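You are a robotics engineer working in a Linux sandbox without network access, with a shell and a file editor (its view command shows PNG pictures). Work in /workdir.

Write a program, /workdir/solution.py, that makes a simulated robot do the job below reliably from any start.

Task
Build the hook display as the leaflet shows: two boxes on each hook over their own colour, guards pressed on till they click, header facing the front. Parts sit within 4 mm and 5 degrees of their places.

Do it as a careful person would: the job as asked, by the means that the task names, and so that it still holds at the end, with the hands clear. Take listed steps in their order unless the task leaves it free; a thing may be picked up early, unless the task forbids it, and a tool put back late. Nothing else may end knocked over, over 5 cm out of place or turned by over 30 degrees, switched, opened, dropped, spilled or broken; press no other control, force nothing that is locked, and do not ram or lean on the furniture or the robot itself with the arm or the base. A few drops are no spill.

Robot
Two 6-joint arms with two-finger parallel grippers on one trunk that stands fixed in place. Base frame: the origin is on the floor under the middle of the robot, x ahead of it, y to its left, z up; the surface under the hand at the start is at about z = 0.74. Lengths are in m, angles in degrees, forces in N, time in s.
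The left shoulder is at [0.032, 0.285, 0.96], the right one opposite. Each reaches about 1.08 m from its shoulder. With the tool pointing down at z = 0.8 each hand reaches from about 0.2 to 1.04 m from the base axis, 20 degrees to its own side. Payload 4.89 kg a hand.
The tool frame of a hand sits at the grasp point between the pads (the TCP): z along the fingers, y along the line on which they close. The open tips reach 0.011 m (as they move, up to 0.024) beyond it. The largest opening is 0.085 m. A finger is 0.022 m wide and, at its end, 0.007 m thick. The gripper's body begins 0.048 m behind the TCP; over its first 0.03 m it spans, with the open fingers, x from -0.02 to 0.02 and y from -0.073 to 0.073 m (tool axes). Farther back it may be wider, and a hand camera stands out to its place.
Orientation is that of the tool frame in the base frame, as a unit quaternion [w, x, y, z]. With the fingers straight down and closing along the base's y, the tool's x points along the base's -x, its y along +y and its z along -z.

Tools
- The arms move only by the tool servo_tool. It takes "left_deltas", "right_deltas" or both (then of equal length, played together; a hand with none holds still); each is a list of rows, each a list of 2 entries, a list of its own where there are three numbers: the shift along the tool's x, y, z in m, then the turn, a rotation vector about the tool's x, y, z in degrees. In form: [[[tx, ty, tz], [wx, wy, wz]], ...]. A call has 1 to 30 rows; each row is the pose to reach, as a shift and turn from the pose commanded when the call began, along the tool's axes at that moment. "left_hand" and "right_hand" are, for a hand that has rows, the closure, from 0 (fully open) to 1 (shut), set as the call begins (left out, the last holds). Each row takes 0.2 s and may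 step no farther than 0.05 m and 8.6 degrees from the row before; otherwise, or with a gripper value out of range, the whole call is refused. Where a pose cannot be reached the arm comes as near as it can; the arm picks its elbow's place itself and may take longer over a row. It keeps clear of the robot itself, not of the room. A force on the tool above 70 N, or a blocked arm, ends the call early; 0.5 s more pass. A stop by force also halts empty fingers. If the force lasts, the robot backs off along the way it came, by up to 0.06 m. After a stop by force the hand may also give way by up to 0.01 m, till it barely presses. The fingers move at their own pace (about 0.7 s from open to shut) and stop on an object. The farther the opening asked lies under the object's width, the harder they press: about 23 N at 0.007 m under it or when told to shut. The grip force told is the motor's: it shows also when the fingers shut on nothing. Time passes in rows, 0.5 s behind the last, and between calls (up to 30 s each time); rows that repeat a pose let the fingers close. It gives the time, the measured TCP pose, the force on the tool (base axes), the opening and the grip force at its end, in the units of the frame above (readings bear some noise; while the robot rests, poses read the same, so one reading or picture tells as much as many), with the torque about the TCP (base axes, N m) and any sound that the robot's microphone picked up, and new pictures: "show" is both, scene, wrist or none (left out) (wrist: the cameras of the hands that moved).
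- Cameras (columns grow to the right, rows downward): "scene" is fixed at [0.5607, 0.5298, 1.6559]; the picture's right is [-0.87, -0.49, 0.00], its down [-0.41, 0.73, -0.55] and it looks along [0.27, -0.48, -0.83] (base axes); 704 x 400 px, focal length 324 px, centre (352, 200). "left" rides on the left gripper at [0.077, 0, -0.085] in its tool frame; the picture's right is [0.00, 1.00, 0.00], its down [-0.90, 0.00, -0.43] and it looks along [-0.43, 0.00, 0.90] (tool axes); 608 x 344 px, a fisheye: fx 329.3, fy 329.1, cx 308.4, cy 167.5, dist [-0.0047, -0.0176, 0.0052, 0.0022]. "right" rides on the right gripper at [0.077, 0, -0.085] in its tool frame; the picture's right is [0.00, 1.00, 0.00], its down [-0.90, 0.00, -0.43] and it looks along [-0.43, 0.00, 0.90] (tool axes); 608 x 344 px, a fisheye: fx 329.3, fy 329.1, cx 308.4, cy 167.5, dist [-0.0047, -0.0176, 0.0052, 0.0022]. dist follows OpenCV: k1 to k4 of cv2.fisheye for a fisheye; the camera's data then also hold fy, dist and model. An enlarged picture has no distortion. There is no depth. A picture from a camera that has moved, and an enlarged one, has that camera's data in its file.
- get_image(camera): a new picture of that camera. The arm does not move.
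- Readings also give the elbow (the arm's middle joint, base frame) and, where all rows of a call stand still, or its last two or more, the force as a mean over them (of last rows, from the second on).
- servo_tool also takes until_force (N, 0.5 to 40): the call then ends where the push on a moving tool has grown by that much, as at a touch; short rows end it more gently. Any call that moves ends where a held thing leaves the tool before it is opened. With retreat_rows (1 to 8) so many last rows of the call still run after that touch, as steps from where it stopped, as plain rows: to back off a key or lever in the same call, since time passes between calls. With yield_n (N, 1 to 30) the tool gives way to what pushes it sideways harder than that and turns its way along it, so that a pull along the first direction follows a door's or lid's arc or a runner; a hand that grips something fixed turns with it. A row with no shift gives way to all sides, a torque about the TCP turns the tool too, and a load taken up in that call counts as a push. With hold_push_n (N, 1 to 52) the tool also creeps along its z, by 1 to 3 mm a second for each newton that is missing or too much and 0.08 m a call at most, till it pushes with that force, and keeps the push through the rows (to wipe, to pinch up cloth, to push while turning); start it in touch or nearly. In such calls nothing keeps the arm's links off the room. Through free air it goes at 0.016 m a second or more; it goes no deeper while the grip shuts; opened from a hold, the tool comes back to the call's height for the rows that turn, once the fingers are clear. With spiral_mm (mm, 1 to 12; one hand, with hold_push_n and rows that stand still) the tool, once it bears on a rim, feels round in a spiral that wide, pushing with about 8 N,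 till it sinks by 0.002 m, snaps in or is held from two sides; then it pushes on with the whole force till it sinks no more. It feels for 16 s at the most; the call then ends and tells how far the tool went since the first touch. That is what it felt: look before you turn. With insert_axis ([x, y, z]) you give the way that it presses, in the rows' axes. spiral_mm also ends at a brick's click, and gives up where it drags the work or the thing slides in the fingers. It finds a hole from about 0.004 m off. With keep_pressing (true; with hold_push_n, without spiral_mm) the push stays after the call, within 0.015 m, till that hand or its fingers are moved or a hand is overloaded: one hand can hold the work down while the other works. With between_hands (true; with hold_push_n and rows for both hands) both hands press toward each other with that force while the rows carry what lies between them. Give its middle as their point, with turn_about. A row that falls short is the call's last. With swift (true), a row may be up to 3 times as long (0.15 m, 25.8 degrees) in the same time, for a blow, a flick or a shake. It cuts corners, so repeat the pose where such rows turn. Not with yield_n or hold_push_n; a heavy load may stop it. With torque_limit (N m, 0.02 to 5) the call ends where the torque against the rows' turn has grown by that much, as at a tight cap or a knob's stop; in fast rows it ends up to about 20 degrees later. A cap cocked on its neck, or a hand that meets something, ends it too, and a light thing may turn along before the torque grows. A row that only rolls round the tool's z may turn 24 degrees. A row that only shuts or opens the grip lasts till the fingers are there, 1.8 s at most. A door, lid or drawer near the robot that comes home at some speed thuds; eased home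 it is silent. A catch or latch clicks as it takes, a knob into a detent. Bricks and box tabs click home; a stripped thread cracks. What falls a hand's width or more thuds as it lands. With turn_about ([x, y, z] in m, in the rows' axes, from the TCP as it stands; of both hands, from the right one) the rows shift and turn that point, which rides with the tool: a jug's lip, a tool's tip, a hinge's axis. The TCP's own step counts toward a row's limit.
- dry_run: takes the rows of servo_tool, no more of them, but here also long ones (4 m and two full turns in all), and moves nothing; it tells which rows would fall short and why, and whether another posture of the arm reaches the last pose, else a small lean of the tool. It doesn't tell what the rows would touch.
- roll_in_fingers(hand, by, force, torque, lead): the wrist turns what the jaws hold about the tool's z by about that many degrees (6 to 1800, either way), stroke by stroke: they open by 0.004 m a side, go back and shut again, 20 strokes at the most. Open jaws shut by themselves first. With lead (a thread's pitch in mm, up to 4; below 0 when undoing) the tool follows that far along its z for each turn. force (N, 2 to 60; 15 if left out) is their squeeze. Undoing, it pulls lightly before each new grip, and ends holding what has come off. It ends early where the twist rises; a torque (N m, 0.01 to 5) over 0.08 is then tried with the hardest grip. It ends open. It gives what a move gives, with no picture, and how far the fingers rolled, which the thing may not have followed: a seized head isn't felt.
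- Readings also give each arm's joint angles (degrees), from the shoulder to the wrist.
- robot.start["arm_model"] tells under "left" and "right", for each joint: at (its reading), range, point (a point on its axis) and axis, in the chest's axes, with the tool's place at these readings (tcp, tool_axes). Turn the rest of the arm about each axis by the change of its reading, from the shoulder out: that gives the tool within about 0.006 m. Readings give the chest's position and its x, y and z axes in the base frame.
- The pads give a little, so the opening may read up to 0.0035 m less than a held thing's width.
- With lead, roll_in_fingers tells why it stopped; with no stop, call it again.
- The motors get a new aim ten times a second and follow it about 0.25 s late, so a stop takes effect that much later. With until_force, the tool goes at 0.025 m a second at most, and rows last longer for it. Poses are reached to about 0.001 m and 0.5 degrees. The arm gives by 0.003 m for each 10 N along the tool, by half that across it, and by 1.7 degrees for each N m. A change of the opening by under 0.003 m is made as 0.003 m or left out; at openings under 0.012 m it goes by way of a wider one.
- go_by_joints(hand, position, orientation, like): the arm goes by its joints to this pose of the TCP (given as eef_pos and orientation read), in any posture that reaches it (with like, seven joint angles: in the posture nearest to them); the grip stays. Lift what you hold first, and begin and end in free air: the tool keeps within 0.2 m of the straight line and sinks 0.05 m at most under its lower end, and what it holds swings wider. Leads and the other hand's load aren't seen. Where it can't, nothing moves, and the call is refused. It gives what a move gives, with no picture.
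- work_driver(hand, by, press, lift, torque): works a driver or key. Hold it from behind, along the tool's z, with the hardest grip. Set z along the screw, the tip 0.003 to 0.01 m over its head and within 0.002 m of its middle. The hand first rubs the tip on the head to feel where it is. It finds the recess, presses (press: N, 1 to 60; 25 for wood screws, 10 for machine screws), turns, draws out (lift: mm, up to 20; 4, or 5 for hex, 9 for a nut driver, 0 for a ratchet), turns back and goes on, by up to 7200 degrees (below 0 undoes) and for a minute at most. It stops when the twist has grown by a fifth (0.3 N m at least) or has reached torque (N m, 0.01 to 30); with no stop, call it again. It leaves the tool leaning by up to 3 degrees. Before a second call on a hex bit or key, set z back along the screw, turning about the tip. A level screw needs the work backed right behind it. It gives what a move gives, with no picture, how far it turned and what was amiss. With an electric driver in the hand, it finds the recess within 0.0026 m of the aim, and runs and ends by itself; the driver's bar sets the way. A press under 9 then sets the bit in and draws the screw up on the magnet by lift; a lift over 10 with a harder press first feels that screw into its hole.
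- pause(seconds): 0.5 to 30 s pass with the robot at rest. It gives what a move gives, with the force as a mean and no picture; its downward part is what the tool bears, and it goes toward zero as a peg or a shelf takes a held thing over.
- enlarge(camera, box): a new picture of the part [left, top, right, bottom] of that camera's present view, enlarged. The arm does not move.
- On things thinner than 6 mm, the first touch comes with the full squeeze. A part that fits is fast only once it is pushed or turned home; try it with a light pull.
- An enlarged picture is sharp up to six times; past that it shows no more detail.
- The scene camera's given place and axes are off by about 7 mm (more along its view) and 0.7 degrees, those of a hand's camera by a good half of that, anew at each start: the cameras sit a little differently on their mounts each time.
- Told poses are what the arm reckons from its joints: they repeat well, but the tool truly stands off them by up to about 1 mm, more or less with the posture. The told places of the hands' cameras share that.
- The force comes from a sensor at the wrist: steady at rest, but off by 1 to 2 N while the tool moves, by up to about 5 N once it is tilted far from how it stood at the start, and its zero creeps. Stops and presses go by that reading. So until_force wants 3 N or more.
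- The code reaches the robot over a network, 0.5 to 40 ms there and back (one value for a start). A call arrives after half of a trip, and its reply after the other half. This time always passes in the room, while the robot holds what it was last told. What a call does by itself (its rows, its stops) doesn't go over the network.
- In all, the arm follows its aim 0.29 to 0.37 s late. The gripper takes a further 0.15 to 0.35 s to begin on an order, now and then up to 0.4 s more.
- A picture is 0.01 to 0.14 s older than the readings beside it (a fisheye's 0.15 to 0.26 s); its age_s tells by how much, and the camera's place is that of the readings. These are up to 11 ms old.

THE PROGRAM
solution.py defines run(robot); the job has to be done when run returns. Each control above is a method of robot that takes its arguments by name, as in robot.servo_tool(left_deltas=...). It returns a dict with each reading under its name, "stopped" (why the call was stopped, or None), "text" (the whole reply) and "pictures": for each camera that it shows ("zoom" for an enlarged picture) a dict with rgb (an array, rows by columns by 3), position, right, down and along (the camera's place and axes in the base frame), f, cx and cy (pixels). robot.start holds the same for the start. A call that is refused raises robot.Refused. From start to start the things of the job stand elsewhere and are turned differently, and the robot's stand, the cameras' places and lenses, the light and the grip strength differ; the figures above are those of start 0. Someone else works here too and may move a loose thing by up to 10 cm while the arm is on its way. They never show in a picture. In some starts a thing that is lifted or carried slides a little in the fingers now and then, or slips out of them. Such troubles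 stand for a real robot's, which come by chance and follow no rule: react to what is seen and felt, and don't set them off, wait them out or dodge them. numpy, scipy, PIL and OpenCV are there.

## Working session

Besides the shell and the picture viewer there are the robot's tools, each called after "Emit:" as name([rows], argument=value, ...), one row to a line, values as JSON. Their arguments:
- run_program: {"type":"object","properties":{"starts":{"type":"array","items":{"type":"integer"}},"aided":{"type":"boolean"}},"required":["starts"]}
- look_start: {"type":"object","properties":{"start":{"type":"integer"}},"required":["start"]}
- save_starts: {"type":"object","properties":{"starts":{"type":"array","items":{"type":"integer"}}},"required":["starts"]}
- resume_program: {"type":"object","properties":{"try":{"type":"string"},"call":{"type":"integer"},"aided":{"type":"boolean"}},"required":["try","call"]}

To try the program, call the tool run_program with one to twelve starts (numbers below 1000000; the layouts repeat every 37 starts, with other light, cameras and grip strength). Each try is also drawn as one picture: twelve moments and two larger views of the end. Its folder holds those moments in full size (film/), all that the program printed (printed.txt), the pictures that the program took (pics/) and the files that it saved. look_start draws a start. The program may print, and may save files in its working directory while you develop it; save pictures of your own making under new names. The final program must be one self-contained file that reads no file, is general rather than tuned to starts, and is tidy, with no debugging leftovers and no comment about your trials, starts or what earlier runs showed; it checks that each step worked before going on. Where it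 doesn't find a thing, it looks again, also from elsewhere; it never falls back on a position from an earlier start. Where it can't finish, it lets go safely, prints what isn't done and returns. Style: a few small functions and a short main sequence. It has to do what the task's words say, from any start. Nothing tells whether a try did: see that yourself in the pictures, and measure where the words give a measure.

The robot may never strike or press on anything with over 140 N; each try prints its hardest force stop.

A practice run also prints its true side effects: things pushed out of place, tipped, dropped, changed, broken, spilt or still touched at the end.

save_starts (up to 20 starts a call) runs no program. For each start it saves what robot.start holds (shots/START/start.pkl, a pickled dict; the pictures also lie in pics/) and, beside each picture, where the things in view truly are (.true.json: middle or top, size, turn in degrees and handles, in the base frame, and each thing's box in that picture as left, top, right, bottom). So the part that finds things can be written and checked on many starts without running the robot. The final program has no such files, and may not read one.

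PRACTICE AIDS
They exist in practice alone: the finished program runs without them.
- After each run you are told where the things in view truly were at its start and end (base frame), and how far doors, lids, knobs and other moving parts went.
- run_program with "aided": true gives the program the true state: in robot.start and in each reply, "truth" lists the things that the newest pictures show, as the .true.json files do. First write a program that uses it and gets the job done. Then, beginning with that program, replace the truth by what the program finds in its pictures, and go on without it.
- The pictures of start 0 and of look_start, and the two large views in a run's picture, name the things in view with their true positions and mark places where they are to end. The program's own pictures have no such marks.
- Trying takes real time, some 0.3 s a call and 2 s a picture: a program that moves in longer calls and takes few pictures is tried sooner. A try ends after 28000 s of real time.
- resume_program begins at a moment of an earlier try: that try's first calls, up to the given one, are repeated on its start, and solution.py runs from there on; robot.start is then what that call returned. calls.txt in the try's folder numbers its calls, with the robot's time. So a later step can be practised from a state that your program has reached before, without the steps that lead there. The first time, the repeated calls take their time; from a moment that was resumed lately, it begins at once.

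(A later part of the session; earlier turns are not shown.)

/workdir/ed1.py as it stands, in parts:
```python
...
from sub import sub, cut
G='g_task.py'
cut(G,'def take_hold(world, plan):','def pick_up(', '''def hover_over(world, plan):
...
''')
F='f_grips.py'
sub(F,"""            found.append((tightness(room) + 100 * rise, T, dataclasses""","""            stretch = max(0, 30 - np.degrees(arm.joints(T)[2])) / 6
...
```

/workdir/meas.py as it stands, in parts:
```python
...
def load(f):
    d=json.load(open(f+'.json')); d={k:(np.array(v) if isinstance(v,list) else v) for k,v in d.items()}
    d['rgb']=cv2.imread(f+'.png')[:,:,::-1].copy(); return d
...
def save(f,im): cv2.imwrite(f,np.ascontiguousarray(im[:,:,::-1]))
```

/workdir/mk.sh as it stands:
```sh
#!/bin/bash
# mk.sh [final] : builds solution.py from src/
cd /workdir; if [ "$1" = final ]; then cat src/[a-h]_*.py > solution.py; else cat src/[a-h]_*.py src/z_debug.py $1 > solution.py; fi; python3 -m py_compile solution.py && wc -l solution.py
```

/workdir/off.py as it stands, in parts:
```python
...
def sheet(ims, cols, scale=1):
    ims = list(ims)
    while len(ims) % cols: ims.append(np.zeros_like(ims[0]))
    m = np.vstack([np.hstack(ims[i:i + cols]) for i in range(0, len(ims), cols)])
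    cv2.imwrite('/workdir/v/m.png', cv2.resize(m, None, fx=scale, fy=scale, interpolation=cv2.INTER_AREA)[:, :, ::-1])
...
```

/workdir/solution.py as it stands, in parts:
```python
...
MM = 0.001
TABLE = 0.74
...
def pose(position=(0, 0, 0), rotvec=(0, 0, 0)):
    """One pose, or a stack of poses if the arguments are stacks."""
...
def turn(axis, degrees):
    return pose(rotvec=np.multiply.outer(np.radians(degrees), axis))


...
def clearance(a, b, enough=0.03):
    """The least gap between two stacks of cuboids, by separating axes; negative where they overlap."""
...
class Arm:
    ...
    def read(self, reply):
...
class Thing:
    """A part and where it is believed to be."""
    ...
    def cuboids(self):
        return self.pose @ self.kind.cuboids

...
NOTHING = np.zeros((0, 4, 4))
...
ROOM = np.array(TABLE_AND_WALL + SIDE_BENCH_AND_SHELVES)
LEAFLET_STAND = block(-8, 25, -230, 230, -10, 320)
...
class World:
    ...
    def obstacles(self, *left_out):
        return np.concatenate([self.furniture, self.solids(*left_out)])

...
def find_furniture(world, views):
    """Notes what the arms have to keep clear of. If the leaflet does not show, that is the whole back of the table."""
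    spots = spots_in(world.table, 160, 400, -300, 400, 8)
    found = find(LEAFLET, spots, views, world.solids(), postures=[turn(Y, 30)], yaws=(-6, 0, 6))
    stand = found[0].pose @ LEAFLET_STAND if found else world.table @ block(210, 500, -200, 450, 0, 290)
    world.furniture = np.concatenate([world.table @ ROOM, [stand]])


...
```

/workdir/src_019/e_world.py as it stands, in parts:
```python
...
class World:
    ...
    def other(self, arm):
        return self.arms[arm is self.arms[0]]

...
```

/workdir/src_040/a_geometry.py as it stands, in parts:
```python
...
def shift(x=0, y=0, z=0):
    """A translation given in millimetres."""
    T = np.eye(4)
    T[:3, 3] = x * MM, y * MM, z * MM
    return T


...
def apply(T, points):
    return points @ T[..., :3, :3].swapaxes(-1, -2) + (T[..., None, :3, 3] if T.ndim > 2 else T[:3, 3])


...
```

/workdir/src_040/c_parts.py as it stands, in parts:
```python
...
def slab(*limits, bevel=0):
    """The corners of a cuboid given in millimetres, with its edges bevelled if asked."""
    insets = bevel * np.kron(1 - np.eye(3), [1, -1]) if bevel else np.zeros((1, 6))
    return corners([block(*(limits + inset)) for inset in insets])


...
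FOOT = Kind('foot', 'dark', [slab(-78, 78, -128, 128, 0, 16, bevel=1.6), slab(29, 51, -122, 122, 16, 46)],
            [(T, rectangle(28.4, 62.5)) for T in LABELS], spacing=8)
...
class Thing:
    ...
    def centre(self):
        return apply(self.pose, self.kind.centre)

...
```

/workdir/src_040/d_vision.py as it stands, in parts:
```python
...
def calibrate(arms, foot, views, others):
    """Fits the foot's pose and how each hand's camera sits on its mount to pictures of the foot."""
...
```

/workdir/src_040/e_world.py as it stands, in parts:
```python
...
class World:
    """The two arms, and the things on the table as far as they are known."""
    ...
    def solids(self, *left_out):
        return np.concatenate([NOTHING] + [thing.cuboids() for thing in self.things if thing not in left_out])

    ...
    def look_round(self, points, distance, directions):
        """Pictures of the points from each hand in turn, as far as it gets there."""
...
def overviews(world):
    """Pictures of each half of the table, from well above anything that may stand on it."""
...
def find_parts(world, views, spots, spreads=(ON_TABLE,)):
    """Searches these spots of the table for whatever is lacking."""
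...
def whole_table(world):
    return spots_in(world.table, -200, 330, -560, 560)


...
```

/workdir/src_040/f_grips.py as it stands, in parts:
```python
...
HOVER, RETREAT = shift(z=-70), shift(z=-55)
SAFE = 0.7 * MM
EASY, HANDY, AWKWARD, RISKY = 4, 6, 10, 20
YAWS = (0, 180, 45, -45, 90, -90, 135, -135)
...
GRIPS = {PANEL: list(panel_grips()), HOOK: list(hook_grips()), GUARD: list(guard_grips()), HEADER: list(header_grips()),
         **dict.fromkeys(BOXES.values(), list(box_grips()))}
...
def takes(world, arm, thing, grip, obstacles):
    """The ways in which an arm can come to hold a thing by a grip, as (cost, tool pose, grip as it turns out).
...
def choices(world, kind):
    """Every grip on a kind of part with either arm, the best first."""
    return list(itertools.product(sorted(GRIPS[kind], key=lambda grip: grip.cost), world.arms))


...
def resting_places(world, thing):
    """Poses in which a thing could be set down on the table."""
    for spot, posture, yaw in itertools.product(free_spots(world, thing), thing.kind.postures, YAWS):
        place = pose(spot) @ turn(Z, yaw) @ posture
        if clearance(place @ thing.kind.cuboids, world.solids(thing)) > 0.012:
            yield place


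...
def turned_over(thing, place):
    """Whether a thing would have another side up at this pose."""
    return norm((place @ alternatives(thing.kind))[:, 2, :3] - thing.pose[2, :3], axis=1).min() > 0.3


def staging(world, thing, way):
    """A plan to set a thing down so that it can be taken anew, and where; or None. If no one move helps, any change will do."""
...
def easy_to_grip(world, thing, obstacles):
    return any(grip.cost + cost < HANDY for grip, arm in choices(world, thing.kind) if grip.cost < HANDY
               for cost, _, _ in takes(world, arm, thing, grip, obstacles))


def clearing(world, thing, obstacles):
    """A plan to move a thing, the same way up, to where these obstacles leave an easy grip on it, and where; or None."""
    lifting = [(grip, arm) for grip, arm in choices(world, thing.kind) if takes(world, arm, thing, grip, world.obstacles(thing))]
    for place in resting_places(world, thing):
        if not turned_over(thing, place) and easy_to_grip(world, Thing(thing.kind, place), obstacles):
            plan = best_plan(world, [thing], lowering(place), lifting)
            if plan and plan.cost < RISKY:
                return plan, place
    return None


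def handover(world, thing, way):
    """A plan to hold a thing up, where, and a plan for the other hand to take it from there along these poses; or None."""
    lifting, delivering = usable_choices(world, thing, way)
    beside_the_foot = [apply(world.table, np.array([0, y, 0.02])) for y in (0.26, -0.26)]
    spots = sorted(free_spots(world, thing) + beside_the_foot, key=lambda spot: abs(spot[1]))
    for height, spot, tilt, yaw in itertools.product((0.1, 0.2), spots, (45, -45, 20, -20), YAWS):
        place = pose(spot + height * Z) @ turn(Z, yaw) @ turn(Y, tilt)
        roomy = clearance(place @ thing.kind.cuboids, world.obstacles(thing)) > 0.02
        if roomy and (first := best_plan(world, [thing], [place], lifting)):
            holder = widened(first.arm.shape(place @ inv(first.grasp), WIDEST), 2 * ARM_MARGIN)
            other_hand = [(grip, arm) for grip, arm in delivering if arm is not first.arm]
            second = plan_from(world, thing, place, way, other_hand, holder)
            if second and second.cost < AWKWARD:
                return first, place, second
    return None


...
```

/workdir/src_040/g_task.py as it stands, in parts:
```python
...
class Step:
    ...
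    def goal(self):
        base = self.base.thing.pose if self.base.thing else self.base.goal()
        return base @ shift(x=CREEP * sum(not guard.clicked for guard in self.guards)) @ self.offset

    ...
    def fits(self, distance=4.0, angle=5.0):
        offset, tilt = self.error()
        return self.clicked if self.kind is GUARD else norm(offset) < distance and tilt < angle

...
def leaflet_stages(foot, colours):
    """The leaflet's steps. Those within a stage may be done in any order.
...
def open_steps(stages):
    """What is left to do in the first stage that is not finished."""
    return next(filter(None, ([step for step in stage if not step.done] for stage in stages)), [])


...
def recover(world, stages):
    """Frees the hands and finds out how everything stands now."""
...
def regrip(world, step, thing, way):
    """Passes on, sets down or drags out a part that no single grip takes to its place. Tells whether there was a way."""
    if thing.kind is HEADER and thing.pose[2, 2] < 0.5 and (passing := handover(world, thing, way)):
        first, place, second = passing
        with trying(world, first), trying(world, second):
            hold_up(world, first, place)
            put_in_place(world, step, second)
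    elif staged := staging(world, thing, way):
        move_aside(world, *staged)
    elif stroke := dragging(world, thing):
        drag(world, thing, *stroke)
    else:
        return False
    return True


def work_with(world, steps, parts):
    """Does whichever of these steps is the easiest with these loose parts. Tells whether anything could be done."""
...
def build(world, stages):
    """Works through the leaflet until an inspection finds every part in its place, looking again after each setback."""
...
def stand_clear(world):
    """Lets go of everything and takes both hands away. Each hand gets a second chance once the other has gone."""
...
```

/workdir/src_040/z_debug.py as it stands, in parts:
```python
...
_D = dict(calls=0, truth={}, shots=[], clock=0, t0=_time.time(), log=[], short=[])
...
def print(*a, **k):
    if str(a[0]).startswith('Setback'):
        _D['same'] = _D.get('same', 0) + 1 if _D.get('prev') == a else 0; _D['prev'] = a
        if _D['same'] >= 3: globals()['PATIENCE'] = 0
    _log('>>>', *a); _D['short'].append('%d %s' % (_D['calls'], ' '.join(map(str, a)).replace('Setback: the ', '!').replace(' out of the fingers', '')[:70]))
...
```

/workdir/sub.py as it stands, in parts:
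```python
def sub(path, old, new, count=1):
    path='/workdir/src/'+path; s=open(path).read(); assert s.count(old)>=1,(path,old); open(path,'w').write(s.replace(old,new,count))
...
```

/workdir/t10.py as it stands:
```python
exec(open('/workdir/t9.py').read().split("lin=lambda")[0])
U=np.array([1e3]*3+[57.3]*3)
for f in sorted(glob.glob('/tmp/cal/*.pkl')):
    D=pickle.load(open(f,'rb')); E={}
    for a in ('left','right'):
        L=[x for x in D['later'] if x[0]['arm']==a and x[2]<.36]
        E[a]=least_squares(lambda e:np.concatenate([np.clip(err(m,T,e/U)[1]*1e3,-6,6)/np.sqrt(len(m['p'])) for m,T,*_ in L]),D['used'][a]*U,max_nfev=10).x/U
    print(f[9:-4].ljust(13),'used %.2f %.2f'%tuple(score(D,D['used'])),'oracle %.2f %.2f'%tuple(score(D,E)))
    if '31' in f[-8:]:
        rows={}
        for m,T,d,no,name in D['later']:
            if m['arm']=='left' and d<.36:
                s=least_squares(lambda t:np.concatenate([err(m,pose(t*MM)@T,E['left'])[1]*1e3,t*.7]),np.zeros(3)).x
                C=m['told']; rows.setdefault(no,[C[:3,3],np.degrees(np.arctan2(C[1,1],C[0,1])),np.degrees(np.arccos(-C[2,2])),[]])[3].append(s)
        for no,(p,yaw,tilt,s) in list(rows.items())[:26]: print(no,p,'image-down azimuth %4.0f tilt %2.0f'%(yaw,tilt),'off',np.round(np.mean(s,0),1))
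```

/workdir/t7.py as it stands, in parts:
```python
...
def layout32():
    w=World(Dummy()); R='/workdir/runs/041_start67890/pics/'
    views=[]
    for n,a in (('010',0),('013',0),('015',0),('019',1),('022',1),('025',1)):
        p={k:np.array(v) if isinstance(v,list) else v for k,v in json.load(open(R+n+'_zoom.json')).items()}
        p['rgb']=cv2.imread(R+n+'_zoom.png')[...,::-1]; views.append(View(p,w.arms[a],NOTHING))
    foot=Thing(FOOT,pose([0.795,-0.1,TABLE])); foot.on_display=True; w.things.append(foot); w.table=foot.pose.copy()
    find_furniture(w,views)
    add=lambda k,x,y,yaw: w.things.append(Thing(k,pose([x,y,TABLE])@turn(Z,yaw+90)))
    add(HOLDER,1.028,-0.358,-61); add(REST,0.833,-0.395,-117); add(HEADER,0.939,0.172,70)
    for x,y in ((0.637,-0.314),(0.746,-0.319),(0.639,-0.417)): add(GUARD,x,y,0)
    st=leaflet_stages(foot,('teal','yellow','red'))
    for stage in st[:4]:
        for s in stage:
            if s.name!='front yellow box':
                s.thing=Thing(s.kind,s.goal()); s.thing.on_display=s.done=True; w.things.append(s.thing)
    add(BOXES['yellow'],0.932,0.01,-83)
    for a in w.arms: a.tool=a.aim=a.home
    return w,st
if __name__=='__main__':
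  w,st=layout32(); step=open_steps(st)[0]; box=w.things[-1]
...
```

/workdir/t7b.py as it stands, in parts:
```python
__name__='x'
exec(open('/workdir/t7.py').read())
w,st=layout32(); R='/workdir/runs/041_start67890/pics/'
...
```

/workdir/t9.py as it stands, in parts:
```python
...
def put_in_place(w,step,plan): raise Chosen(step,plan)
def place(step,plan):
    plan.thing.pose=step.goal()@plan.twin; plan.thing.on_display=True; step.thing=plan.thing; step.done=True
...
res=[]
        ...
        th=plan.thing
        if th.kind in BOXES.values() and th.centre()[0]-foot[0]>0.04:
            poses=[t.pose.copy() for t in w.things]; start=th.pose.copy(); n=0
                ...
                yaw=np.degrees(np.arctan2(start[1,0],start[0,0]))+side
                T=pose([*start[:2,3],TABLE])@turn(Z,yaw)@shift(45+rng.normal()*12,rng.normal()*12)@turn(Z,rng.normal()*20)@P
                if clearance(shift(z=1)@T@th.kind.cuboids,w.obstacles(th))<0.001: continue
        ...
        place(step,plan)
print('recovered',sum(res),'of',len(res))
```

```bash
cd /workdir && python3 - <<'E'
from sub import *
sub('f_grips.py','''def clearing(world, thing, obstacles):
    """A plan to move a thing, the same way up, to where these obstacles leave an easy grip on it, and where; or None."""
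    lifting = [(grip, arm) for grip, arm in choices(world, thing.kind) if takes(world, arm, thing, grip, world.obstacles(thing))]
    for place in resting_places(world, thing):
        if not turned_over(thing, place) and easy_to_grip(world, Thing(thing.kind, place), obstacles):
''','''def clearing(world, thing, obstacles, away_from=NOTHING):
    """A plan to move a thing, the same way up, to where these obstacles leave an easy grip on it, and where; or None."""
    lifting = [(grip, arm) for grip, arm in choices(world, thing.kind) if takes(world, arm, thing, grip, world.obstacles(thing))]
    for place in resting_places(world, thing):
        moved = Thing(thing.kind, place)
        if not turned_over(thing, place) and not beside(moved, away_from) and easy_to_grip(world, moved, obstacles):
''')
sub('f_grips.py','''def clearing(''','''def beside(thing, cuboids):
    return clearance(thing.cuboids(), cuboids, 2 * ELBOW_ROOM) < ELBOW_ROOM


def clearing(''')
sub('f_grips.py','''def handover(''','''def freeing(world, thing):
    """A plan to move a loose part away that hems a thing in, and where; or None."""
    neighbours = [other for other in world.things
                  if other is not thing and other.kind in GRIPS and not other.on_display and beside(other, thing.cuboids())]
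    return next(filter(None, (clearing(world, other, world.obstacles(other), thing.cuboids()) for other in neighbours)), None)


def handover(''')
sub('f_grips.py','''SAFE = 0.7 * MM
''','''SAFE, ELBOW_ROOM = 0.7 * MM, 0.07
''')
sub('g_task.py','''    elif staged := staging(world, thing, way):
''','''    elif staged := staging(world, thing, way) or freeing(world, thing):
''')
E
sed -n 100,113p solution.py
python3 - <<'E'
s=open('/workdir/t7.py').read()
s=s.replace("    find_furniture(w,views)\n","    w.furniture=np.concatenate([w.table@ROOM,[pose([1.075,0.077,TABLE])@turn(Y,30)@LEAFLET_STAND]])\n")
s=s[:s.index("    views=[]")]+s[s.index("    foot=Thing"):s.index("if __name__")]
s+='''
out=[]
def move_aside(w,plan,place): out.append('aside:%s%s'%(plan.thing.kind.name[:3],(place[:2,3]*1e3).astype(int))); plan.thing.pose=place
def drag(w,thing,arm,T,pull): out.append('drag%s%s'%(arm.name[0],(pull[:2]*1e3).astype(int))); thing.pose=pose(pull)@thing.pose
class Chosen(Exception): pass
def put_in_place(w,step,plan): raise Chosen(step,plan)
def solve(w,step,thing):
    for _ in range(6):
        try:
            if not work_with(w,[step],[thing]): return False
        except Chosen: return True
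    return False
if len(sys.argv)>1: freeing=lambda w,t:None
for x,y in ((0.925,0.0),(0.95,0.01),(0.975,0.015),(1.0,0.015),(0.93,-0.04)):
    for yaw in (0,20,180):
        w,st=layout32(); step=open_steps(st)[0]; box=w.things[-1]
        P=box.kind.postures[1]
        if P[0,2]<0: P=turn(Z,180)@P
        box.pose=pose([x,y,TABLE])@turn(Z,yaw)@P; out.clear(); t=time.time()
        print(x,y,yaw,solve(w,step,box),out,'%.0fs'%(time.time()-t),flush=True)
'''
open('/workdir/t7.py','w').write(s)
E
(OMP_NUM_THREADS=1 python3 t7.py old > t7a.txt 2>&1 &); OMP_NUM_THREADS=1 python3 t7.py > t7b.txt 2>&1; sleep 10; echo OLD; cat t7a.txt; echo NEW; cat t7b.txt
```

```text
def clearance(a, b, enough=0.03):
    """The least gap between two stacks of cuboids, by separating axes; negative where they overlap."""
    offset = b[None, :, :3, 3] - a[:, None, :3, 3]
    extent = np.abs(a[:, None, :3, :3]).sum(-1) + np.abs(b[:, :3, :3]).sum(-1)
    i, j = np.nonzero((np.abs(offset) - extent).max(-1) < enough)
    if not len(i):
        return enough
    A, B = a[i, :3, :3], b[j, :3, :3]
    u, v = unit(A.swapaxes(1, 2)), unit(B.swapaxes(1, 2))
    axes = np.concatenate([u, v, np.cross(u[:, :, None], v[:, None]).reshape(-1, 9, 3)], 1)
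    axes = np.where(norm(axes, axis=-1, keepdims=True) < 1e-4, u[:, :1], unit(axes))
    gaps = np.abs(axes @ offset[i, j, :, None])[..., 0] - np.abs(axes @ A).sum(-1) - np.abs(axes @ B).sum(-1)
    return min(enough, gaps.max(1).min())

OLD
0.925 0.0 0 False [] 5s
0.925 0.0 20 False [] 3s
0.925 0.0 180 False [] 5s
0.95 0.01 0 False [] 4s
0.95 0.01 20 True ['dragl[-24 -50]', 'dragr[  0 -60]', 'dragr[  0 -60]', 'aside:yel[638 199]'] 7s
0.95 0.01 180 False ['dragl[-24 -50]', 'dragr[  0 -60]', 'dragr[  0 -60]', 'dragr[ 0 60]', 'dragr[  0 -60]', 'dragr[ 0 60]'] 13s
0.975 0.015 0 False ['dragl[-49   4]', 'dragl[  0 -60]', 'dragr[  0 -60]', 'dragr[  0 -60]', 'dragr[ 0 60]', 'dragr[  0 -60]'] 13s
0.975 0.015 20 True ['dragl[-49 -25]', 'dragr[  0 -60]', 'dragr[  0 -60]', 'aside:yel[638 199]'] 7s
0.975 0.015 180 False ['dragl[-49 -25]'] 6s
1.0 0.015 0 False [] 7s
1.0 0.015 20 False [] 4s
1.0 0.015 180 False [] 6s
0.93 -0.04 0 False ['dragr[ -5 -60]', 'dragr[  0 -60]', 'dragr[ 0 60]', 'dragr[  0 -60]', 'dragr[ 0 60]', 'dragr[  0 -60]'] 11s
0.93 -0.04 20 True ['dragr[ -5 -60]', 'dragr[  0 -60]', 'aside:yel[638 199]'] 5s
NEW
0.925 0.0 0 True ['aside:hea[805 230]', 'dragl[  0 139]', 'aside:yel[638 139]'] 6s
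0.925 0.0 20 True ['aside:hea[805 230]', 'dragl[  0 139]', 'aside:yel[638 139]'] 6s
0.925 0.0 180 True ['aside:hea[805 230]', 'dragl[  0 139]'] 5s
0.95 0.01 0 True ['aside:hea[805 230]', 'dragl[-24 129]', 'aside:yel[638 139]'] 6s
0.95 0.01 20 True ['aside:hea[805 230]', 'dragl[-24 129]', 'aside:yel[638 139]'] 6s
0.95 0.01 180 True ['aside:hea[805 230]', 'dragl[-24 129]'] 4s
0.975 0.015 0 True ['aside:hea[805 230]', 'dragl[-49 124]', 'aside:yel[638 139]'] 6s
0.975 0.015 20 True ['aside:hea[805 230]', 'dragl[-49 124]', 'aside:yel[638 139]'] 6s
0.975 0.015 180 True ['aside:hea[805 230]', 'dragl[-49 124]'] 4s
1.0 0.015 0 True ['aside:hea[805 230]', 'dragl[-74 124]', 'aside:yel[638 139]'] 5s
1.0 0.015 20 True ['aside:hea[805 230]', 'dragl[-74 124]', 'aside:yel[638 139]'] 5s
1.0 0.015 180 True ['aside:hea[805 230]', 'dragl[-74 124]'] 4s
0.93 -0.04 0 False ['dragr[ -5 -60]', 'dragr[  0 -60]', 'dragr[ 0 60]', 'dragr[  0 -60]', 'dragr[ 0 60]', 'dragr[  0 -60]'] 11s
0.93 -0.04 20 True ['dragr[ -5 -60]', 'dragr[  0 -60]', 'aside:yel[638 199]'] 5s
0.93 -0.04 180 False ['dragr[ -5 -60]', 'dragr[  0 -60]', 'dragr[ 0 60]', 'dragr[  0 -60]', 'dragr[ 0 60]', 'dragr[  0 -60]'] 11s
```

```bash
cd /workdir && sed -i 's/SAFE, ELBOW_ROOM = 0.7 \* MM, 0.07/SAFE, ELBOW_ROOM = 0.7 * MM, 0.12/' src/f_grips.py && python3 - <<'E'
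s=open('/workdir/t9.py').read()
s=s.replace("th.centre()[0]-foot[0]>0.04:","(step.name.startswith('front') and len(steps)<=2):")
s=s.replace("T=pose([*start[:2,3],TABLE])@turn(Z,yaw)@shift(45+rng.normal()*12,rng.normal()*12)@turn(Z,rng.normal()*20)@P",
 "T=pose([foot[0]+rng.uniform(0.06,0.22),foot[1]+rng.uniform(-0.12,0.3),TABLE])@turn(Z,rng.uniform(0,360))@P\n                if T[0,3]>1.02: continue")
a=s.index("                n+=1;"); b=s.index("        place(step,plan)")
s=s[:a]+'''                n+=1; r=[]
                for fr in (lambda w,t:None,_freeing):
                    globals()['freeing']=fr; th.pose=T.copy(); out.clear(); r.append((solve(w,step,th),list(out)))
                    for t,p in zip(w.things,poses): t.pose=p.copy()
                    if r[0][0] and not any(o.startswith('drag') for o in out): r.append(r[0]); break
                res.append((r[0][0],r[1][0]))
                if not (r[0][0] and r[1][0]): print(int(f.split('start')[1])%37,(T[:2,3]*1e3).astype(int),((T[:2,3]-foot)*1e3).astype(int),'yaw %.0f'%np.degrees(np.arctan2(T[1,2],T[0,2])),r[0][0],*r[1],flush=True)
'''+s[b:]
s=s.replace("res=[]","res=[]; _freeing=freeing").replace("sum(res),","np.sum(res,0),")
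open('/workdir/t10.py','w').write(s)
E
(OMP_NUM_THREADS=1 python3 t10.py 0 2 > t9a.txt 2>&1 &) ; OMP_NUM_THREADS=1 python3 t10.py 1 2 > t9b.txt 2>&1; while pgrep -f t10.py >/dev/null; do sleep 3; done; cat t9a.txt t9b.txt
```

```text
23 [ 971 -246] [127 -96] yaw 41 False False ['drag63', 'drag59', 'drag59', 'drag59', 'drag59', 'drag59']
23 [985   0] [141 149] yaw -114 False False ['aside:hea', 'aside:red', 'drag72', 'aside:red', 'drag67', 'aside:hea']
9 [964 -69] [119 -18] yaw 70 False False ['aside:hea']
9 [965 -50] [121   0] yaw 9 False False ['aside:hea']
9 [ 977 -109] [133 -59] yaw 103 False False ['aside:hea', 'aside:gua', 'drag72', 'drag60', 'drag60', 'drag60']
1 [968 -97] [123   2] yaw -68 False False ['aside:hea', 'drag53', 'drag60', 'drag60', 'drag60', 'drag60']
16 [1010  -12] [166  87] yaw -46 True False ['aside:hea']
14 [999  -8] [156  91] yaw 76 False True ['aside:hea', 'aside:yel', 'drag124', 'aside:hea', 'drag59']
10 [964 -65] [120  34] yaw -96 False True ['aside:hea', 'drag77', 'drag67', 'aside:red']
7 [972  31] [177  81] yaw 168 False True ['aside:hea', 'drag153']
7 [1010  -97] [214 -48] yaw 99 False True ['aside:hea', 'drag258']
2 [1019  112] [226 212] yaw -100 False True ['aside:hea', 'drag112', 'aside:yel']
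2 [925 -55] [132  44] yaw -10 False True ['aside:hea', 'drag207', 'aside:red']
recovered [36 41] of 48
20 [1016  -68] [171  31] yaw 107 False True ['aside:hea', 'drag75']
20 [ 969 -175] [124 -75] yaw -6 False False ['aside:gua']
20 [ 930 -103] [85 -4] yaw 14 False False ['drag73', 'aside:gua', 'drag60', 'drag60', 'drag60', 'drag60']
18 [ 911 -197] [116 -97] yaw 0 False True ['aside:hea', 'drag70', 'drag60', 'drag240', 'aside:red']
17 [946 -90] [102 -90] yaw 59 False False []
17 [1001   -3] [157  -4] yaw -44 False False []
15 [ 903 -102] [108 -52] yaw -33 False True ['drag77', 'aside:hea', 'drag270', 'aside:yel']
6 [998 -16] [153 -15] yaw -57 False False ['aside:hea']
6 [1018  130] [173 130] yaw 70 False True ['aside:hea', 'drag107', 'aside:hea', 'drag60']
6 [951  28] [106  28] yaw -15 False False ['aside:hea']
3 [985  86] [191 137] yaw 58 False True ['aside:hea', 'drag122', 'aside:red']
recovered [37 42] of 48
```

```bash
cd /workdir && cat > ov67890.py <<'E'

# ---- overlay: take up the half-built display of an earlier try
def _run(robot):
    robot.start = dict(robot.start, pictures={n: robot.get_image(camera=n)['pictures'][n] for n in ('left', 'right')})
    world = World(robot)
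    foot = Thing(FOOT, pose([0.795, -0.1, TABLE])); foot.on_display = True
    world.things.append(foot); world.table = foot.pose.copy()
    _D['colours'] = ('teal', 'yellow', 'red'); stages = leaflet_stages(foot, _D['colours'])
    for stage in stages[:4]:
        for s in stage:
            if s.name != 'front yellow box':
                s.thing = Thing(s.kind, s.goal()); s.thing.on_display = s.done = True; world.things.append(s.thing)
    world.furniture = np.concatenate([world.table @ ROOM, [pose([1.075, 0.077, TABLE]) @ turn(Y, 30) @ LEAFLET_STAND]])
    views = overviews(world)
    calibrate(world.arms, foot, views, world.solids(foot))
    close = world.look_round(apply(foot.pose, slab(-78, -20, -128, 128, 16, 17)), 0.24, ((25, 35), (60, 35), (40, 15, 180)))
    calibrate(world.arms, foot, views + close, world.solids(foot))
    find_parts(world, views, whole_table(world))
    recover(world, stages)
    build(world, stages)
    undone = [step.name for stage in stages for step in stage if not (step.done and step.fits())]
    stand_clear(world)
    print('Not done: ' + ', '.join(undone) if undone else 'The display is built.')
E
./mk.sh ov67890.py
```

```text
2131 solution.py
```

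Emit:
resume_program(try="041_start67890", call=288)

```text
start 67890: the program ran to its end; ended at 1138 s after 256 calls; force stops 0; side effects: none; picture: runs/043_start67890/film.png
truly, at the start (base frame, m): peg panel middle [1.028, -0.358, 0.835], turned -61.0 degrees; header sign middle [0.939, 0.172, 0.768], turned 70.0 degrees; display hook middle [0.831, -0.338, 0.779], turned -117.0 degrees; lens wipes box middle [0.777, 0.188, 0.787], turned -107.0 degrees; lens wipes box middle [0.848, 0.314, 0.787], turned -53.0 degrees; display hook middle [0.808, -0.382, 0.779], turned -117.0 degrees; shoe wipes box middle [0.719, 0.318, 0.787], turned -121.0 degrees; shoe wipes box middle [0.932, 0.01, 0.787], turned -83.0 degrees; display hook middle [0.786, -0.427, 0.779], turned -117.0 degrees; stain wipes box middle [0.652, 0.008, 0.787], turned -55.0 degrees; stain wipes box middle [0.846, 0.094, 0.787], turned -136.0 degrees; tip guard middle [0.637, -0.314, 0.75], turned -166.0 degrees; tip guard middle [0.746, -0.319, 0.75], turned -36.0 degrees; tip guard middle [0.639, -0.417, 0.75], turned -108.0 degrees; hook rest middle [0.833, -0.395, 0.768], turned -117.0 degrees; display foot middle [0.795, -0.1, 0.763], turned -90.0 degrees
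truly, at the end (base frame, m): peg panel middle [0.834, -0.1, 0.845], turned -90.0 degrees; header sign middle [0.833, -0.099, 0.949], turned -90.0 degrees; display hook middle [0.795, -0.023, 0.895], turned -90.0 degrees; lens wipes box middle [0.807, -0.023, 0.847], turned -90.0 degrees; lens wipes box middle [0.781, -0.023, 0.847], turned -90.0 degrees; display hook middle [0.795, -0.099, 0.895], turned -90.0 degrees; shoe wipes box middle [0.808, -0.099, 0.847], turned -90.0 degrees; shoe wipes box middle [0.783, -0.099, 0.847], turned -90.0 degrees; display hook middle [0.795, -0.175, 0.895], turned -90.0 degrees; stain wipes box middle [0.806, -0.175, 0.847], turned -90.0 degrees; stain wipes box middle [0.784, -0.175, 0.847], turned -90.0 degrees; tip guard middle [0.751, -0.099, 0.883], turned -86.0 degrees; tip guard middle [0.751, -0.023, 0.883], turned -103.0 degrees; tip guard middle [0.751, -0.175, 0.883], turned -90.0 degrees

67 set down header | 73 drag yellow box left [  1 116   0] | 113 set down yellow box | 253 The display is built. ...  | real 1325 s
```

```bash
cd /workdir && ./mk.sh final && cp solution.py final_044.py && diff final_040.py solution.py; grep -nE "open\(|pickle|np\.load|imread|truth" solution.py; awk 'length>130' solution.py | wc -l; ls runs | sed 's/.*start//' | sort -n | uniq | tr '\n' ' '
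```

```text
1976 solution.py
1132c1132
< SAFE = 0.7 * MM
---
> SAFE, ELBOW_ROOM = 0.7 * MM, 0.12
1364c1364,1368
< def clearing(world, thing, obstacles):
---
> def beside(thing, cuboids):
>     return clearance(thing.cuboids(), cuboids, 2 * ELBOW_ROOM) < ELBOW_ROOM
> 
> 
> def clearing(world, thing, obstacles, away_from=NOTHING):
1368c1372,1373
<         if not turned_over(thing, place) and easy_to_grip(world, Thing(thing.kind, place), obstacles):
---
>         moved = Thing(thing.kind, place)
>         if not turned_over(thing, place) and not beside(moved, away_from) and easy_to_grip(world, moved, obstacles):
1374a1380,1386
> def freeing(world, thing):
>     """A plan to move a loose part away that hems a thing in, and where; or None."""
>     neighbours = [other for other in world.things
>                   if other is not thing and other.kind in GRIPS and not other.on_display and beside(other, thing.cuboids())]
>     return next(filter(None, (clearing(world, other, world.obstacles(other), thing.cuboids()) for other in neighbours)), None)
> 
> 
1886c1898
<     elif staged := staging(world, thing, way):
---
>     elif staged := staging(world, thing, way) or freeing(world, thing):
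0
0 1 2 3 4 5 7 8 9 10 11 12 14 15 16 17 18 19 20 21 22 23 24 25 26 27 28 29 30 31 32 33 34 35 36 38 40 41 42 43 44 45 46 47 48 49 50 51 52 53 54 55 56 57 74 75 76 77 78 79 80 81 82 83 84 85 86 87 88 89 90 91 92 93 112 115 120 1030 2001 3005 4010 5012 6005 7004 7013 7016 8000 9001 10002 20011 31337 45678 52001 67890 78123 
```

Emit:
run_program(starts=[111000,111003,111007,111015,111019,111032])

```text
start 111000: the program ran to its end; ended at 677 s after 356 calls; force stops 0; side effects: none; picture: runs/044_start111000/film.png
truly, at the start (base frame, m): peg panel middle [0.981, -0.313, 0.835], turned -74.0 degrees; header sign middle [0.943, -0.042, 0.768], turned 101.0 degrees; display hook middle [0.772, -0.291, 0.779], turned -76.0 degrees; lens wipes box middle [0.739, 0.234, 0.787], turned -117.0 degrees; lens wipes box middle [0.835, 0.348, 0.787], turned -113.0 degrees; display hook middle [0.784, -0.339, 0.779], turned -76.0 degrees; shoe wipes box middle [0.693, 0.377, 0.787], turned -45.0 degrees; shoe wipes box middle [0.866, 0.162, 0.787], turned -113.0 degrees; display hook middle [0.796, -0.388, 0.779], turned -76.0 degrees; stain wipes box middle [0.662, 0.063, 0.787], turned -107.0 degrees; stain wipes box middle [0.796, 0.231, 0.787], turned -73.0 degrees; tip guard middle [0.639, -0.223, 0.75], turned -139.0 degrees; tip guard middle [0.786, -0.225, 0.75], turned -112.0 degrees; tip guard middle [0.642, -0.31, 0.75], turned -122.0 degrees; hook rest middle [0.811, -0.333, 0.768], turned -76.0 degrees; display foot middle [0.795, -0.05, 0.763], turned -90.0 degrees
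truly, at the end (base frame, m): peg panel middle [0.834, -0.05, 0.845], turned -90.0 degrees; header sign middle [0.833, -0.049, 0.949], turned -90.0 degrees; display hook middle [0.795, 0.027, 0.895], turned -90.0 degrees; lens wipes box middle [0.807, 0.027, 0.847], turned -90.0 degrees; lens wipes box middle [0.784, 0.027, 0.847], turned -90.0 degrees; display hook middle [0.795, -0.049, 0.895], turned -90.0 degrees; shoe wipes box middle [0.784, -0.049, 0.847], turned -90.0 degrees; shoe wipes box middle [0.807, -0.049, 0.847], turned -90.0 degrees; display hook middle [0.795, -0.125, 0.895], turned -90.0 degrees; stain wipes box middle [0.806, -0.125, 0.847], turned -90.0 degrees; stain wipes box middle [0.783, -0.125, 0.847], turned -90.0 degrees; tip guard middle [0.751, 0.027, 0.883], turned -89.0 degrees; tip guard middle [0.751, -0.125, 0.883], turned 91.0 degrees; tip guard middle [0.751, -0.049, 0.883], turned -90.0 degrees
The display is built.

start 111003: the program ran to its end; ended at 783 s after 394 calls; force stops 0; side effects: none; picture: runs/044_start111003/film.png
truly, at the start (base frame, m): peg panel middle [1.006, -0.336, 0.835], turned -64.0 degrees; header sign middle [0.948, 0.099, 0.768], turned -97.0 degrees; display hook middle [0.776, -0.278, 0.779], turned -66.0 degrees; lens wipes box middle [0.66, 0.263, 0.787], turned -111.0 degrees; lens wipes box middle [0.811, 0.332, 0.787], turned -101.0 degrees; display hook middle [0.796, -0.324, 0.779], turned -66.0 degrees; shoe wipes box middle [0.659, 0.353, 0.787], turned 162.0 degrees; shoe wipes box middle [0.778, 0.177, 0.787], turned -109.0 degrees; display hook middle [0.816, -0.369, 0.779], turned -66.0 degrees; stain wipes box middle [0.852, 0.145, 0.787],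 turned -98.0 degrees; stain wipes box middle [0.703, 0.174, 0.787], turned 34.0 degrees; tip guard middle [0.676, -0.175, 0.75], turned -69.0 degrees; tip guard middle [0.635, -0.208, 0.75], turned -64.0 degrees; tip guard middle [0.675, -0.336, 0.75], turned -144.0 degrees; hook rest middle [0.822, -0.312, 0.768], turned -66.0 degrees; display foot middle [0.795, -0.05, 0.763], turned -90.0 degrees
truly, at the end (base frame, m): peg panel middle [0.834, -0.05, 0.845], turned -90.0 degrees; header sign middle [0.833, -0.049, 0.949], turned -90.0 degrees; display hook middle [0.795, 0.027, 0.895], turned -90.0 degrees; lens wipes box middle [0.809, 0.027, 0.847], turned -90.0 degrees; lens wipes box middle [0.781, 0.027, 0.847], turned -90.0 degrees; display hook middle [0.795, -0.049, 0.895], turned -90.0 degrees; shoe wipes box middle [0.806, -0.049, 0.847], turned 90.0 degrees; shoe wipes box middle [0.783, -0.049, 0.847], turned -90.0 degrees; display hook middle [0.795, -0.125, 0.895], turned -90.0 degrees; stain wipes box middle [0.783, -0.125, 0.847], turned -90.0 degrees; stain wipes box middle [0.805, -0.125, 0.847], turned 90.0 degrees; tip guard middle [0.751, 0.027, 0.883], turned -102.0 degrees; tip guard middle [0.751, -0.049, 0.883], turned -91.0 degrees; tip guard middle [0.751, -0.125, 0.883], turned -89.0 degrees
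The display is built.

start 111007: the program ran to its end; ended at 963 s after 491 calls; force stops 0; side effects: none; picture: runs/044_start111007/film.png
truly, at the start (base frame, m): peg panel middle [0.999, -0.243, 0.835], turned -78.0 degrees; header sign middle [0.948, 0.165, 0.768], turned -67.0 degrees; display hook middle [0.829, -0.285, 0.779], turned -106.0 degrees; lens wipes box middle [0.665, 0.229, 0.787], turned -82.0 degrees; lens wipes box middle [0.864, 0.344, 0.787], turned 144.0 degrees; display hook middle [0.815, -0.333, 0.779], turned -106.0 degrees; shoe wipes box middle [0.784, 0.259, 0.787], turned 86.0 degrees; shoe wipes box middle [0.777, 0.16, 0.787], turned 37.0 degrees; display hook middle [0.801, -0.381, 0.779], turned -106.0 degrees; stain wipes box middle [0.641, 0.052, 0.787], turned -100.0 degrees; stain wipes box middle [0.825, 0.264, 0.787], turned -90.0 degrees; tip guard middle [0.746, -0.26, 0.75], turned -125.0 degrees; tip guard middle [0.636, -0.262, 0.75], turned -121.0 degrees; tip guard middle [0.723, -0.309, 0.75], turned -57.0 degrees; hook rest middle [0.842, -0.341, 0.768], turned -106.0 degrees; display foot middle [0.795, -0.05, 0.763], turned -90.0 degrees
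truly, at the end (base frame, m): peg panel middle [0.838, -0.049, 0.845], turned -91.0 degrees; header sign middle [0.837, -0.049, 0.949], turned -91.0 degrees; display hook middle [0.801, 0.029, 0.895], turned -91.0 degrees; lens wipes box middle [0.812, 0.028, 0.847], turned -91.0 degrees; lens wipes box middle [0.788, 0.029, 0.847], turned 89.0 degrees; display hook middle [0.799, -0.048, 0.895], turned -91.0 degrees; shoe wipes box middle [0.812, -0.049, 0.847], turned 89.0 degrees; shoe wipes box middle [0.787, -0.048, 0.847], turned 89.0 degrees; display hook middle [0.797, -0.123, 0.895], turned -91.0 degrees; stain wipes box middle [0.81, -0.124, 0.847], turned -91.0 degrees; stain wipes box middle [0.783, -0.123, 0.847], turned -91.0 degrees; tip guard middle [0.754, -0.122, 0.883], turned -104.0 degrees; tip guard middle [0.757, 0.03, 0.883], turned -91.0 degrees; tip guard middle [0.756, -0.047, 0.883], turned -93.0 degrees
Setback: the guard over teal did not click.
The display is built.

start 111015: the program ran to its end; ended at 762 s after 375 calls; force stops 0; side effects: none; picture: runs/044_start111015/film.png
truly, at the start (base frame, m): peg panel middle [0.982, -0.343, 0.835], turned -80.0 degrees; header sign middle [0.908, 0.113, 0.768], turned 179.0 degrees; display hook middle [0.816, -0.295, 0.779], turned -102.0 degrees; lens wipes box middle [0.653, 0.232, 0.787], turned -51.0 degrees; lens wipes box middle [0.952, 0.238, 0.787], turned -74.0 degrees; display hook middle [0.806, -0.344, 0.779], turned -102.0 degrees; shoe wipes box middle [0.683, 0.336, 0.787], turned 41.0 degrees; shoe wipes box middle [0.968, 0.048, 0.787], turned 104.0 degrees; display hook middle [0.795, -0.393, 0.779], turned -102.0 degrees; stain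 wipes box middle [0.655, 0.094, 0.787], turned -96.0 degrees; stain wipes box middle [0.758, 0.282, 0.787], turned -53.0 degrees; tip guard middle [0.631, -0.165, 0.75], turned -106.0 degrees; tip guard middle [0.821, -0.241, 0.75], turned -94.0 degrees; tip guard middle [0.624, -0.343, 0.75], turned -90.0 degrees; hook rest middle [0.833, -0.35, 0.768], turned -102.0 degrees; display foot middle [0.795, -0.05, 0.763], turned -90.0 degrees
truly, at the end (base frame, m): peg panel middle [0.834, -0.05, 0.845], turned -90.0 degrees; header sign middle [0.833, -0.05, 0.949], turned -90.0 degrees; display hook middle [0.795, 0.027, 0.895], turned -90.0 degrees; lens wipes box middle [0.782, 0.027, 0.847], turned -90.0 degrees; lens wipes box middle [0.807, 0.027, 0.847], turned -90.0 degrees; display hook middle [0.795, -0.049, 0.895], turned -90.0 degrees; shoe wipes box middle [0.809, -0.049, 0.847], turned 90.0 degrees; shoe wipes box middle [0.784, -0.049, 0.847], turned 90.0 degrees; display hook middle [0.795, -0.125, 0.895], turned -90.0 degrees; stain wipes box middle [0.806, -0.125, 0.847], turned -90.0 degrees; stain wipes box middle [0.782, -0.125, 0.847], turned -90.0 degrees; tip guard middle [0.751, 0.027, 0.883], turned 85.0 degrees; tip guard middle [0.751, -0.049, 0.883], turned -90.0 degrees; tip guard middle [0.751, -0.125, 0.883], turned -91.0 degrees
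Setback: the panel slipped out of the fingers.
The display is built.

start 111019: the program ran to its end; ended at 1157 s after 546 calls; force stops 0; side effects: none; picture: runs/044_start111019/film.png
truly, at the start (base frame, m): peg panel middle [0.984, -0.348, 0.835], turned -70.0 degrees; header sign middle [0.974, -0.034, 0.768], turned 73.0 degrees; display hook middle [0.787, -0.285, 0.779], turned -102.0 degrees; lens wipes box middle [0.659, 0.186, 0.787], turned -64.0 degrees; lens wipes box middle [0.907, 0.183, 0.787], turned -144.0 degrees; display hook middle [0.777, -0.334, 0.779], turned -102.0 degrees; shoe wipes box middle [0.743, 0.201, 0.787], turned -61.0 degrees; shoe wipes box middle [0.821, 0.117, 0.787], turned 72.0 degrees; display hook middle [0.766, -0.383, 0.779], turned -102.0 degrees; stain wipes box middle [0.63, 0.009, 0.787], turned -100.0 degrees; stain wipes box middle [0.727, 0.113, 0.787], turned -1.0 degrees; tip guard middle [0.682, -0.301, 0.75], turned -113.0 degrees; tip guard middle [0.625, -0.27, 0.75], turned -73.0 degrees; tip guard middle [0.675, -0.456, 0.75], turned -165.0 degrees; hook rest middle [0.804, -0.34, 0.768], turned -102.0 degrees
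truly, at the end (base frame, m): peg panel middle [0.834, -0.1, 0.845], turned -90.0 degrees; header sign middle [0.833, -0.1, 0.949], turned -90.0 degrees; display hook middle [0.795, -0.024, 0.895], turned -90.0 degrees; lens wipes box middle [0.808, -0.024, 0.847], turned -90.0 degrees; lens wipes box middle [0.783, -0.024, 0.847], turned -90.0 degrees; display hook middle [0.795, -0.1, 0.895], turned -90.0 degrees; shoe wipes box middle [0.782, -0.1, 0.847], turned -90.0 degrees; shoe wipes box middle [0.808, -0.1, 0.847], turned 90.0 degrees; display hook middle [0.795, -0.176, 0.895], turned -90.0 degrees; stain wipes box middle [0.807, -0.176, 0.847], turned -90.0 degrees; stain wipes box middle [0.782, -0.176, 0.847], turned -90.0 degrees; tip guard middle [0.751, -0.1, 0.883], turned -90.0 degrees; tip guard middle [0.751, -0.024, 0.883], turned -91.0 degrees; tip guard middle [0.751, -0.176, 0.883], turned -89.0 degrees
Setback: the yellow box slipped out of the fingers.
Setback: the yellow box slipped out of the fingers.
Setback: the fingers shut at 0.0 mm instead of 18 mm.
The display is built.

start 111032: the program ran to its end; ended at 2065 s after 885 calls; force stops 0; side effects: hd guard2 on the floor; picture: runs/044_start111032/film.png
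truly, at the start (base frame, m): peg panel middle [1.028, -0.358, 0.835], turned -61.0 degrees; header sign middle [0.939, 0.172, 0.768], turned 70.0 degrees; display hook middle [0.831, -0.338, 0.779], turned -117.0 degrees; lens wipes box middle [0.777, 0.188, 0.787], turned -107.0 degrees; lens wipes box middle [0.848, 0.314, 0.787], turned -53.0 degrees; display hook middle [0.808, -0.382, 0.779], turned -117.0 degrees; shoe wipes box middle [0.719, 0.318, 0.787], turned -121.0 degrees; shoe wipes box middle [0.932, 0.01, 0.787], turned -83.0 degrees; display hook middle [0.786, -0.427, 0.779], turned -117.0 degrees; stain wipes box middle [0.652, 0.008, 0.787], turned -55.0 degrees; stain wipes box middle [0.846, 0.094, 0.787], turned -136.0 degrees; tip guard middle [0.637, -0.314, 0.75], turned -166.0 degrees; tip guard middle [0.746, -0.319, 0.75], turned -36.0 degrees; tip guard middle [0.639, -0.417, 0.75], turned -108.0 degrees; hook rest middle [0.833, -0.395, 0.768], turned -117.0 degrees; display foot middle [0.795, -0.1, 0.763], turned -90.0 degrees
truly, at the end (base frame, m): peg panel middle [0.834, -0.1, 0.845], turned -90.0 degrees; header sign middle [0.939, 0.172, 0.768], turned 70.0 degrees; display hook middle [0.795, -0.024, 0.895], turned -90.0 degrees; lens wipes box middle [0.806, -0.024, 0.847], turned -90.0 degrees; lens wipes box middle [0.784, -0.024, 0.847], turned -90.0 degrees; display hook middle [0.795, -0.1, 0.895], turned -90.0 degrees; shoe wipes box middle [0.809, -0.1, 0.847], turned -90.0 degrees; shoe wipes box middle [0.783, -0.1, 0.847], turned -90.0 degrees; display hook middle [0.795, -0.176, 0.895], turned -90.0 degrees; stain wipes box middle [0.809, -0.176, 0.847], turned -90.0 degrees; stain wipes box middle [0.784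, -0.176, 0.847], turned -90.0 degrees; tip guard middle [0.751, -0.1, 0.883], turned -85.0 degrees; tip guard middle [0.751, -0.024, 0.883], turned -94.0 degrees; tip guard middle [-0.301, -0.181, 0.008], turned 19.0 degrees
Setback: the teal box slipped out of the fingers.
Setback: the guard slipped out of the fingers.
Setback: no part for the guard over red has been found that can be gripped.
Setback: no part for the guard over red has been found that can be gripped.
Setback: no part for the guard over red has been found that can be gripped.
Setback: no part for the guard over red has been found that can be gripped.
Setback: no part for the guard over red has been found that can be gripped.
Setback: no part for the guard over red has been found that can be gripped.
Setback: no part for the guard over red has been found that can be gripped.
Setback: no part for the guard over red has been found that can be gripped.
Setback: no part for the guard over red has been found that can be gripped.
Setback: no part for the guard over red has been found that can be gripped.
Setback: no part for the guard over red has been found that can be gripped.
Setback: no part for the guard over red has been found that can be gripped.
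Setback: no part for the guard over red has been found that can be gripped.
Setback: no part for the guard over red has been found that can be gripped.
Setback: no part for the guard over red has been found that can be gripped.
Not done: guard over red, header
```

```bash
cd /workdir && python3 - <<'E'
import glob,json,numpy as np
from PIL import Image, ImageDraw
R='runs/044_start111032/'
fs=sorted(glob.glob(R+'pics/*_zoom.png'),key=lambda f:int(f.split('/')[-1].split('_')[0]))
print([int(f.split('/')[-1].split('_')[0]) for f in fs if 330<int(f.split('/')[-1].split('_')[0])<480])
E
awk 'NR>=385 && NR<=450 {printf "%s:%s%s ", $1,$2,substr($4,1,1)}' runs/044_start111032/calls.txt; echo
grep -h -B1 -A1 "heard:.*\(snap\|click\)" runs/03[0-9]_*/log.txt | grep " at " | python3 -c "
import sys,re,numpy as np
F=[abs(float(re.findall(r'\[([^\]]*)\]',l)[1].split()[0])) for l in sys.stdin]
print(len(F),np.percentile(F,[10,50,75,90,100]))"
grep -h -B14 "did not click" runs/037_start31/log.txt | cut -c1-150 | head -40
```

```text
[331, 332, 336, 347, 348, 360, 361, 364, 375, 376, 387, 388, 392, 405, 407, 409, 414, 416, 418, 421, 423, 426, 428, 432, 434, 437, 439, 442, 446, 448, 451, 454, 456, 459, 461, 464, 467, 470, 472, 475, 477]
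385:793.4s 386:793.4e 387:797.9s 388:804.1s 389:804.1e 390:810.8s 391:810.8e 392:812.3s 393:818.6s 394:818.6e 395:825.4s 396:826.8s 397:826.9e 398:830.8s 399:830.8e 400:833.8s 401:837.8s 402:837.8e 403:844.6s 404:846.1s 405:846.1e 406:849.8s 407:849.8e 408:853.1s 409:855.8s 410:855.8e 411:860.2s 412:860.2e 413:863.7s 414:867.6s 415:867.6e 416:871.8s 417:871.8e 418:880.5s 419:883.4s 420:883.4e 421:888.8s 422:888.8e 423:894.8s 424:900.5s 425:900.5e 426:904.7s 427:904.7e 428:906.1s 429:910.0s 430:910.0e 431:913.1s 432:913.1e 433:918.1s 434:918.1e 435:922.0s 436:924.9s 437:924.9e 438:928.1s 439:928.1e 440:933.2s 441:933.3e 442:936.5s 443:942.0s 444:942.0e 445:946.4s 446:946.4e 447:950.0s 448:953.8s 449:953.9e 450:958.0s 
33 [14.5  16.5  17.6  18.48 19.9 ]
```

```bash
cd /workdir && awk 'NR>=335 && NR<=392 {printf "%s:%s%s ", $1,$2,substr($4,1,1)}' runs/044_start111032/calls.txt; python3 - <<'E'
import glob,json,numpy as np
from PIL import Image, ImageDraw
R='runs/044_start111032/'
ns=[364,375,376,387,388,392,405,407]
W=330; sheet=Image.new('RGB',(W*4,W*2))
for i,n in enumerate(ns):
    im=Image.open(R+'pics/%03d_zoom.png'%n).convert('RGB'); im.thumbnail((W,W))
    print(n,json.load(open(R+'pics/%03d_zoom.json'%n))['position'])
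    ImageDraw.Draw(im).text((4,4),str(n),fill=(255,0,255)); sheet.paste(im,((i%4)*W,(i//4)*W))
sheet.save('v/g.png')
E
grep -l "did not click" runs/*/log.txt runs/*/printed.txt | tr '\n' ' '; grep -c "guard slipped" runs/*/log.txt | grep -v ":0" | tr '\n' ' '
```

```text
335:686.5s 336:687.6s 337:689.2s 338:690.8s 339:692.8s 340:694.1s 341:696.1s 342:696.2e 343:696.2e 344:702.1s 345:703.3s 346:703.4e 347:705.0s 348:706.2s 349:709.1s 350:710.2s 351:711.6s 352:713.1s 353:715.1s 354:716.6s 355:718.6s 356:721.7s 357:723.0s 358:725.9s 359:725.9e 360:729.0s 361:729.1e 362:734.0s 363:734.0e 364:738.0s 365:739.4s 366:742.3s 367:742.3e 368:745.5s 369:745.5e 370:750.6s 371:750.7e 372:754.0s 373:759.5s 374:759.5e 375:763.9s 376:763.9e 377:767.4s 378:771.3s 379:771.3e 380:775.5s 381:775.5e 382:784.3s 383:787.2s 384:787.2e 385:793.4s 386:793.4e 387:797.9s 388:804.1s 389:804.1e 390:810.8s 391:810.8e 392:812.3s 364 [0.6565, -0.3206, 0.9422]
375 [0.7228, 0.1069, 1.1031]
376 [0.5966, -0.1003, 0.8661]
387 [0.7257, -0.0993, 1.0332]
388 [0.573, -0.1, 0.8897]
392 [0.6574, -0.4256, 0.9413]
405 [0.6621, 0.1557, 1.1572]
407 [0.6987, 0.3295, 1.1133]
runs/036_start31/printed.txt runs/044_start111007/printed.txt runs/029_start87/log.txt:1 runs/029_start88/log.txt:1 
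```

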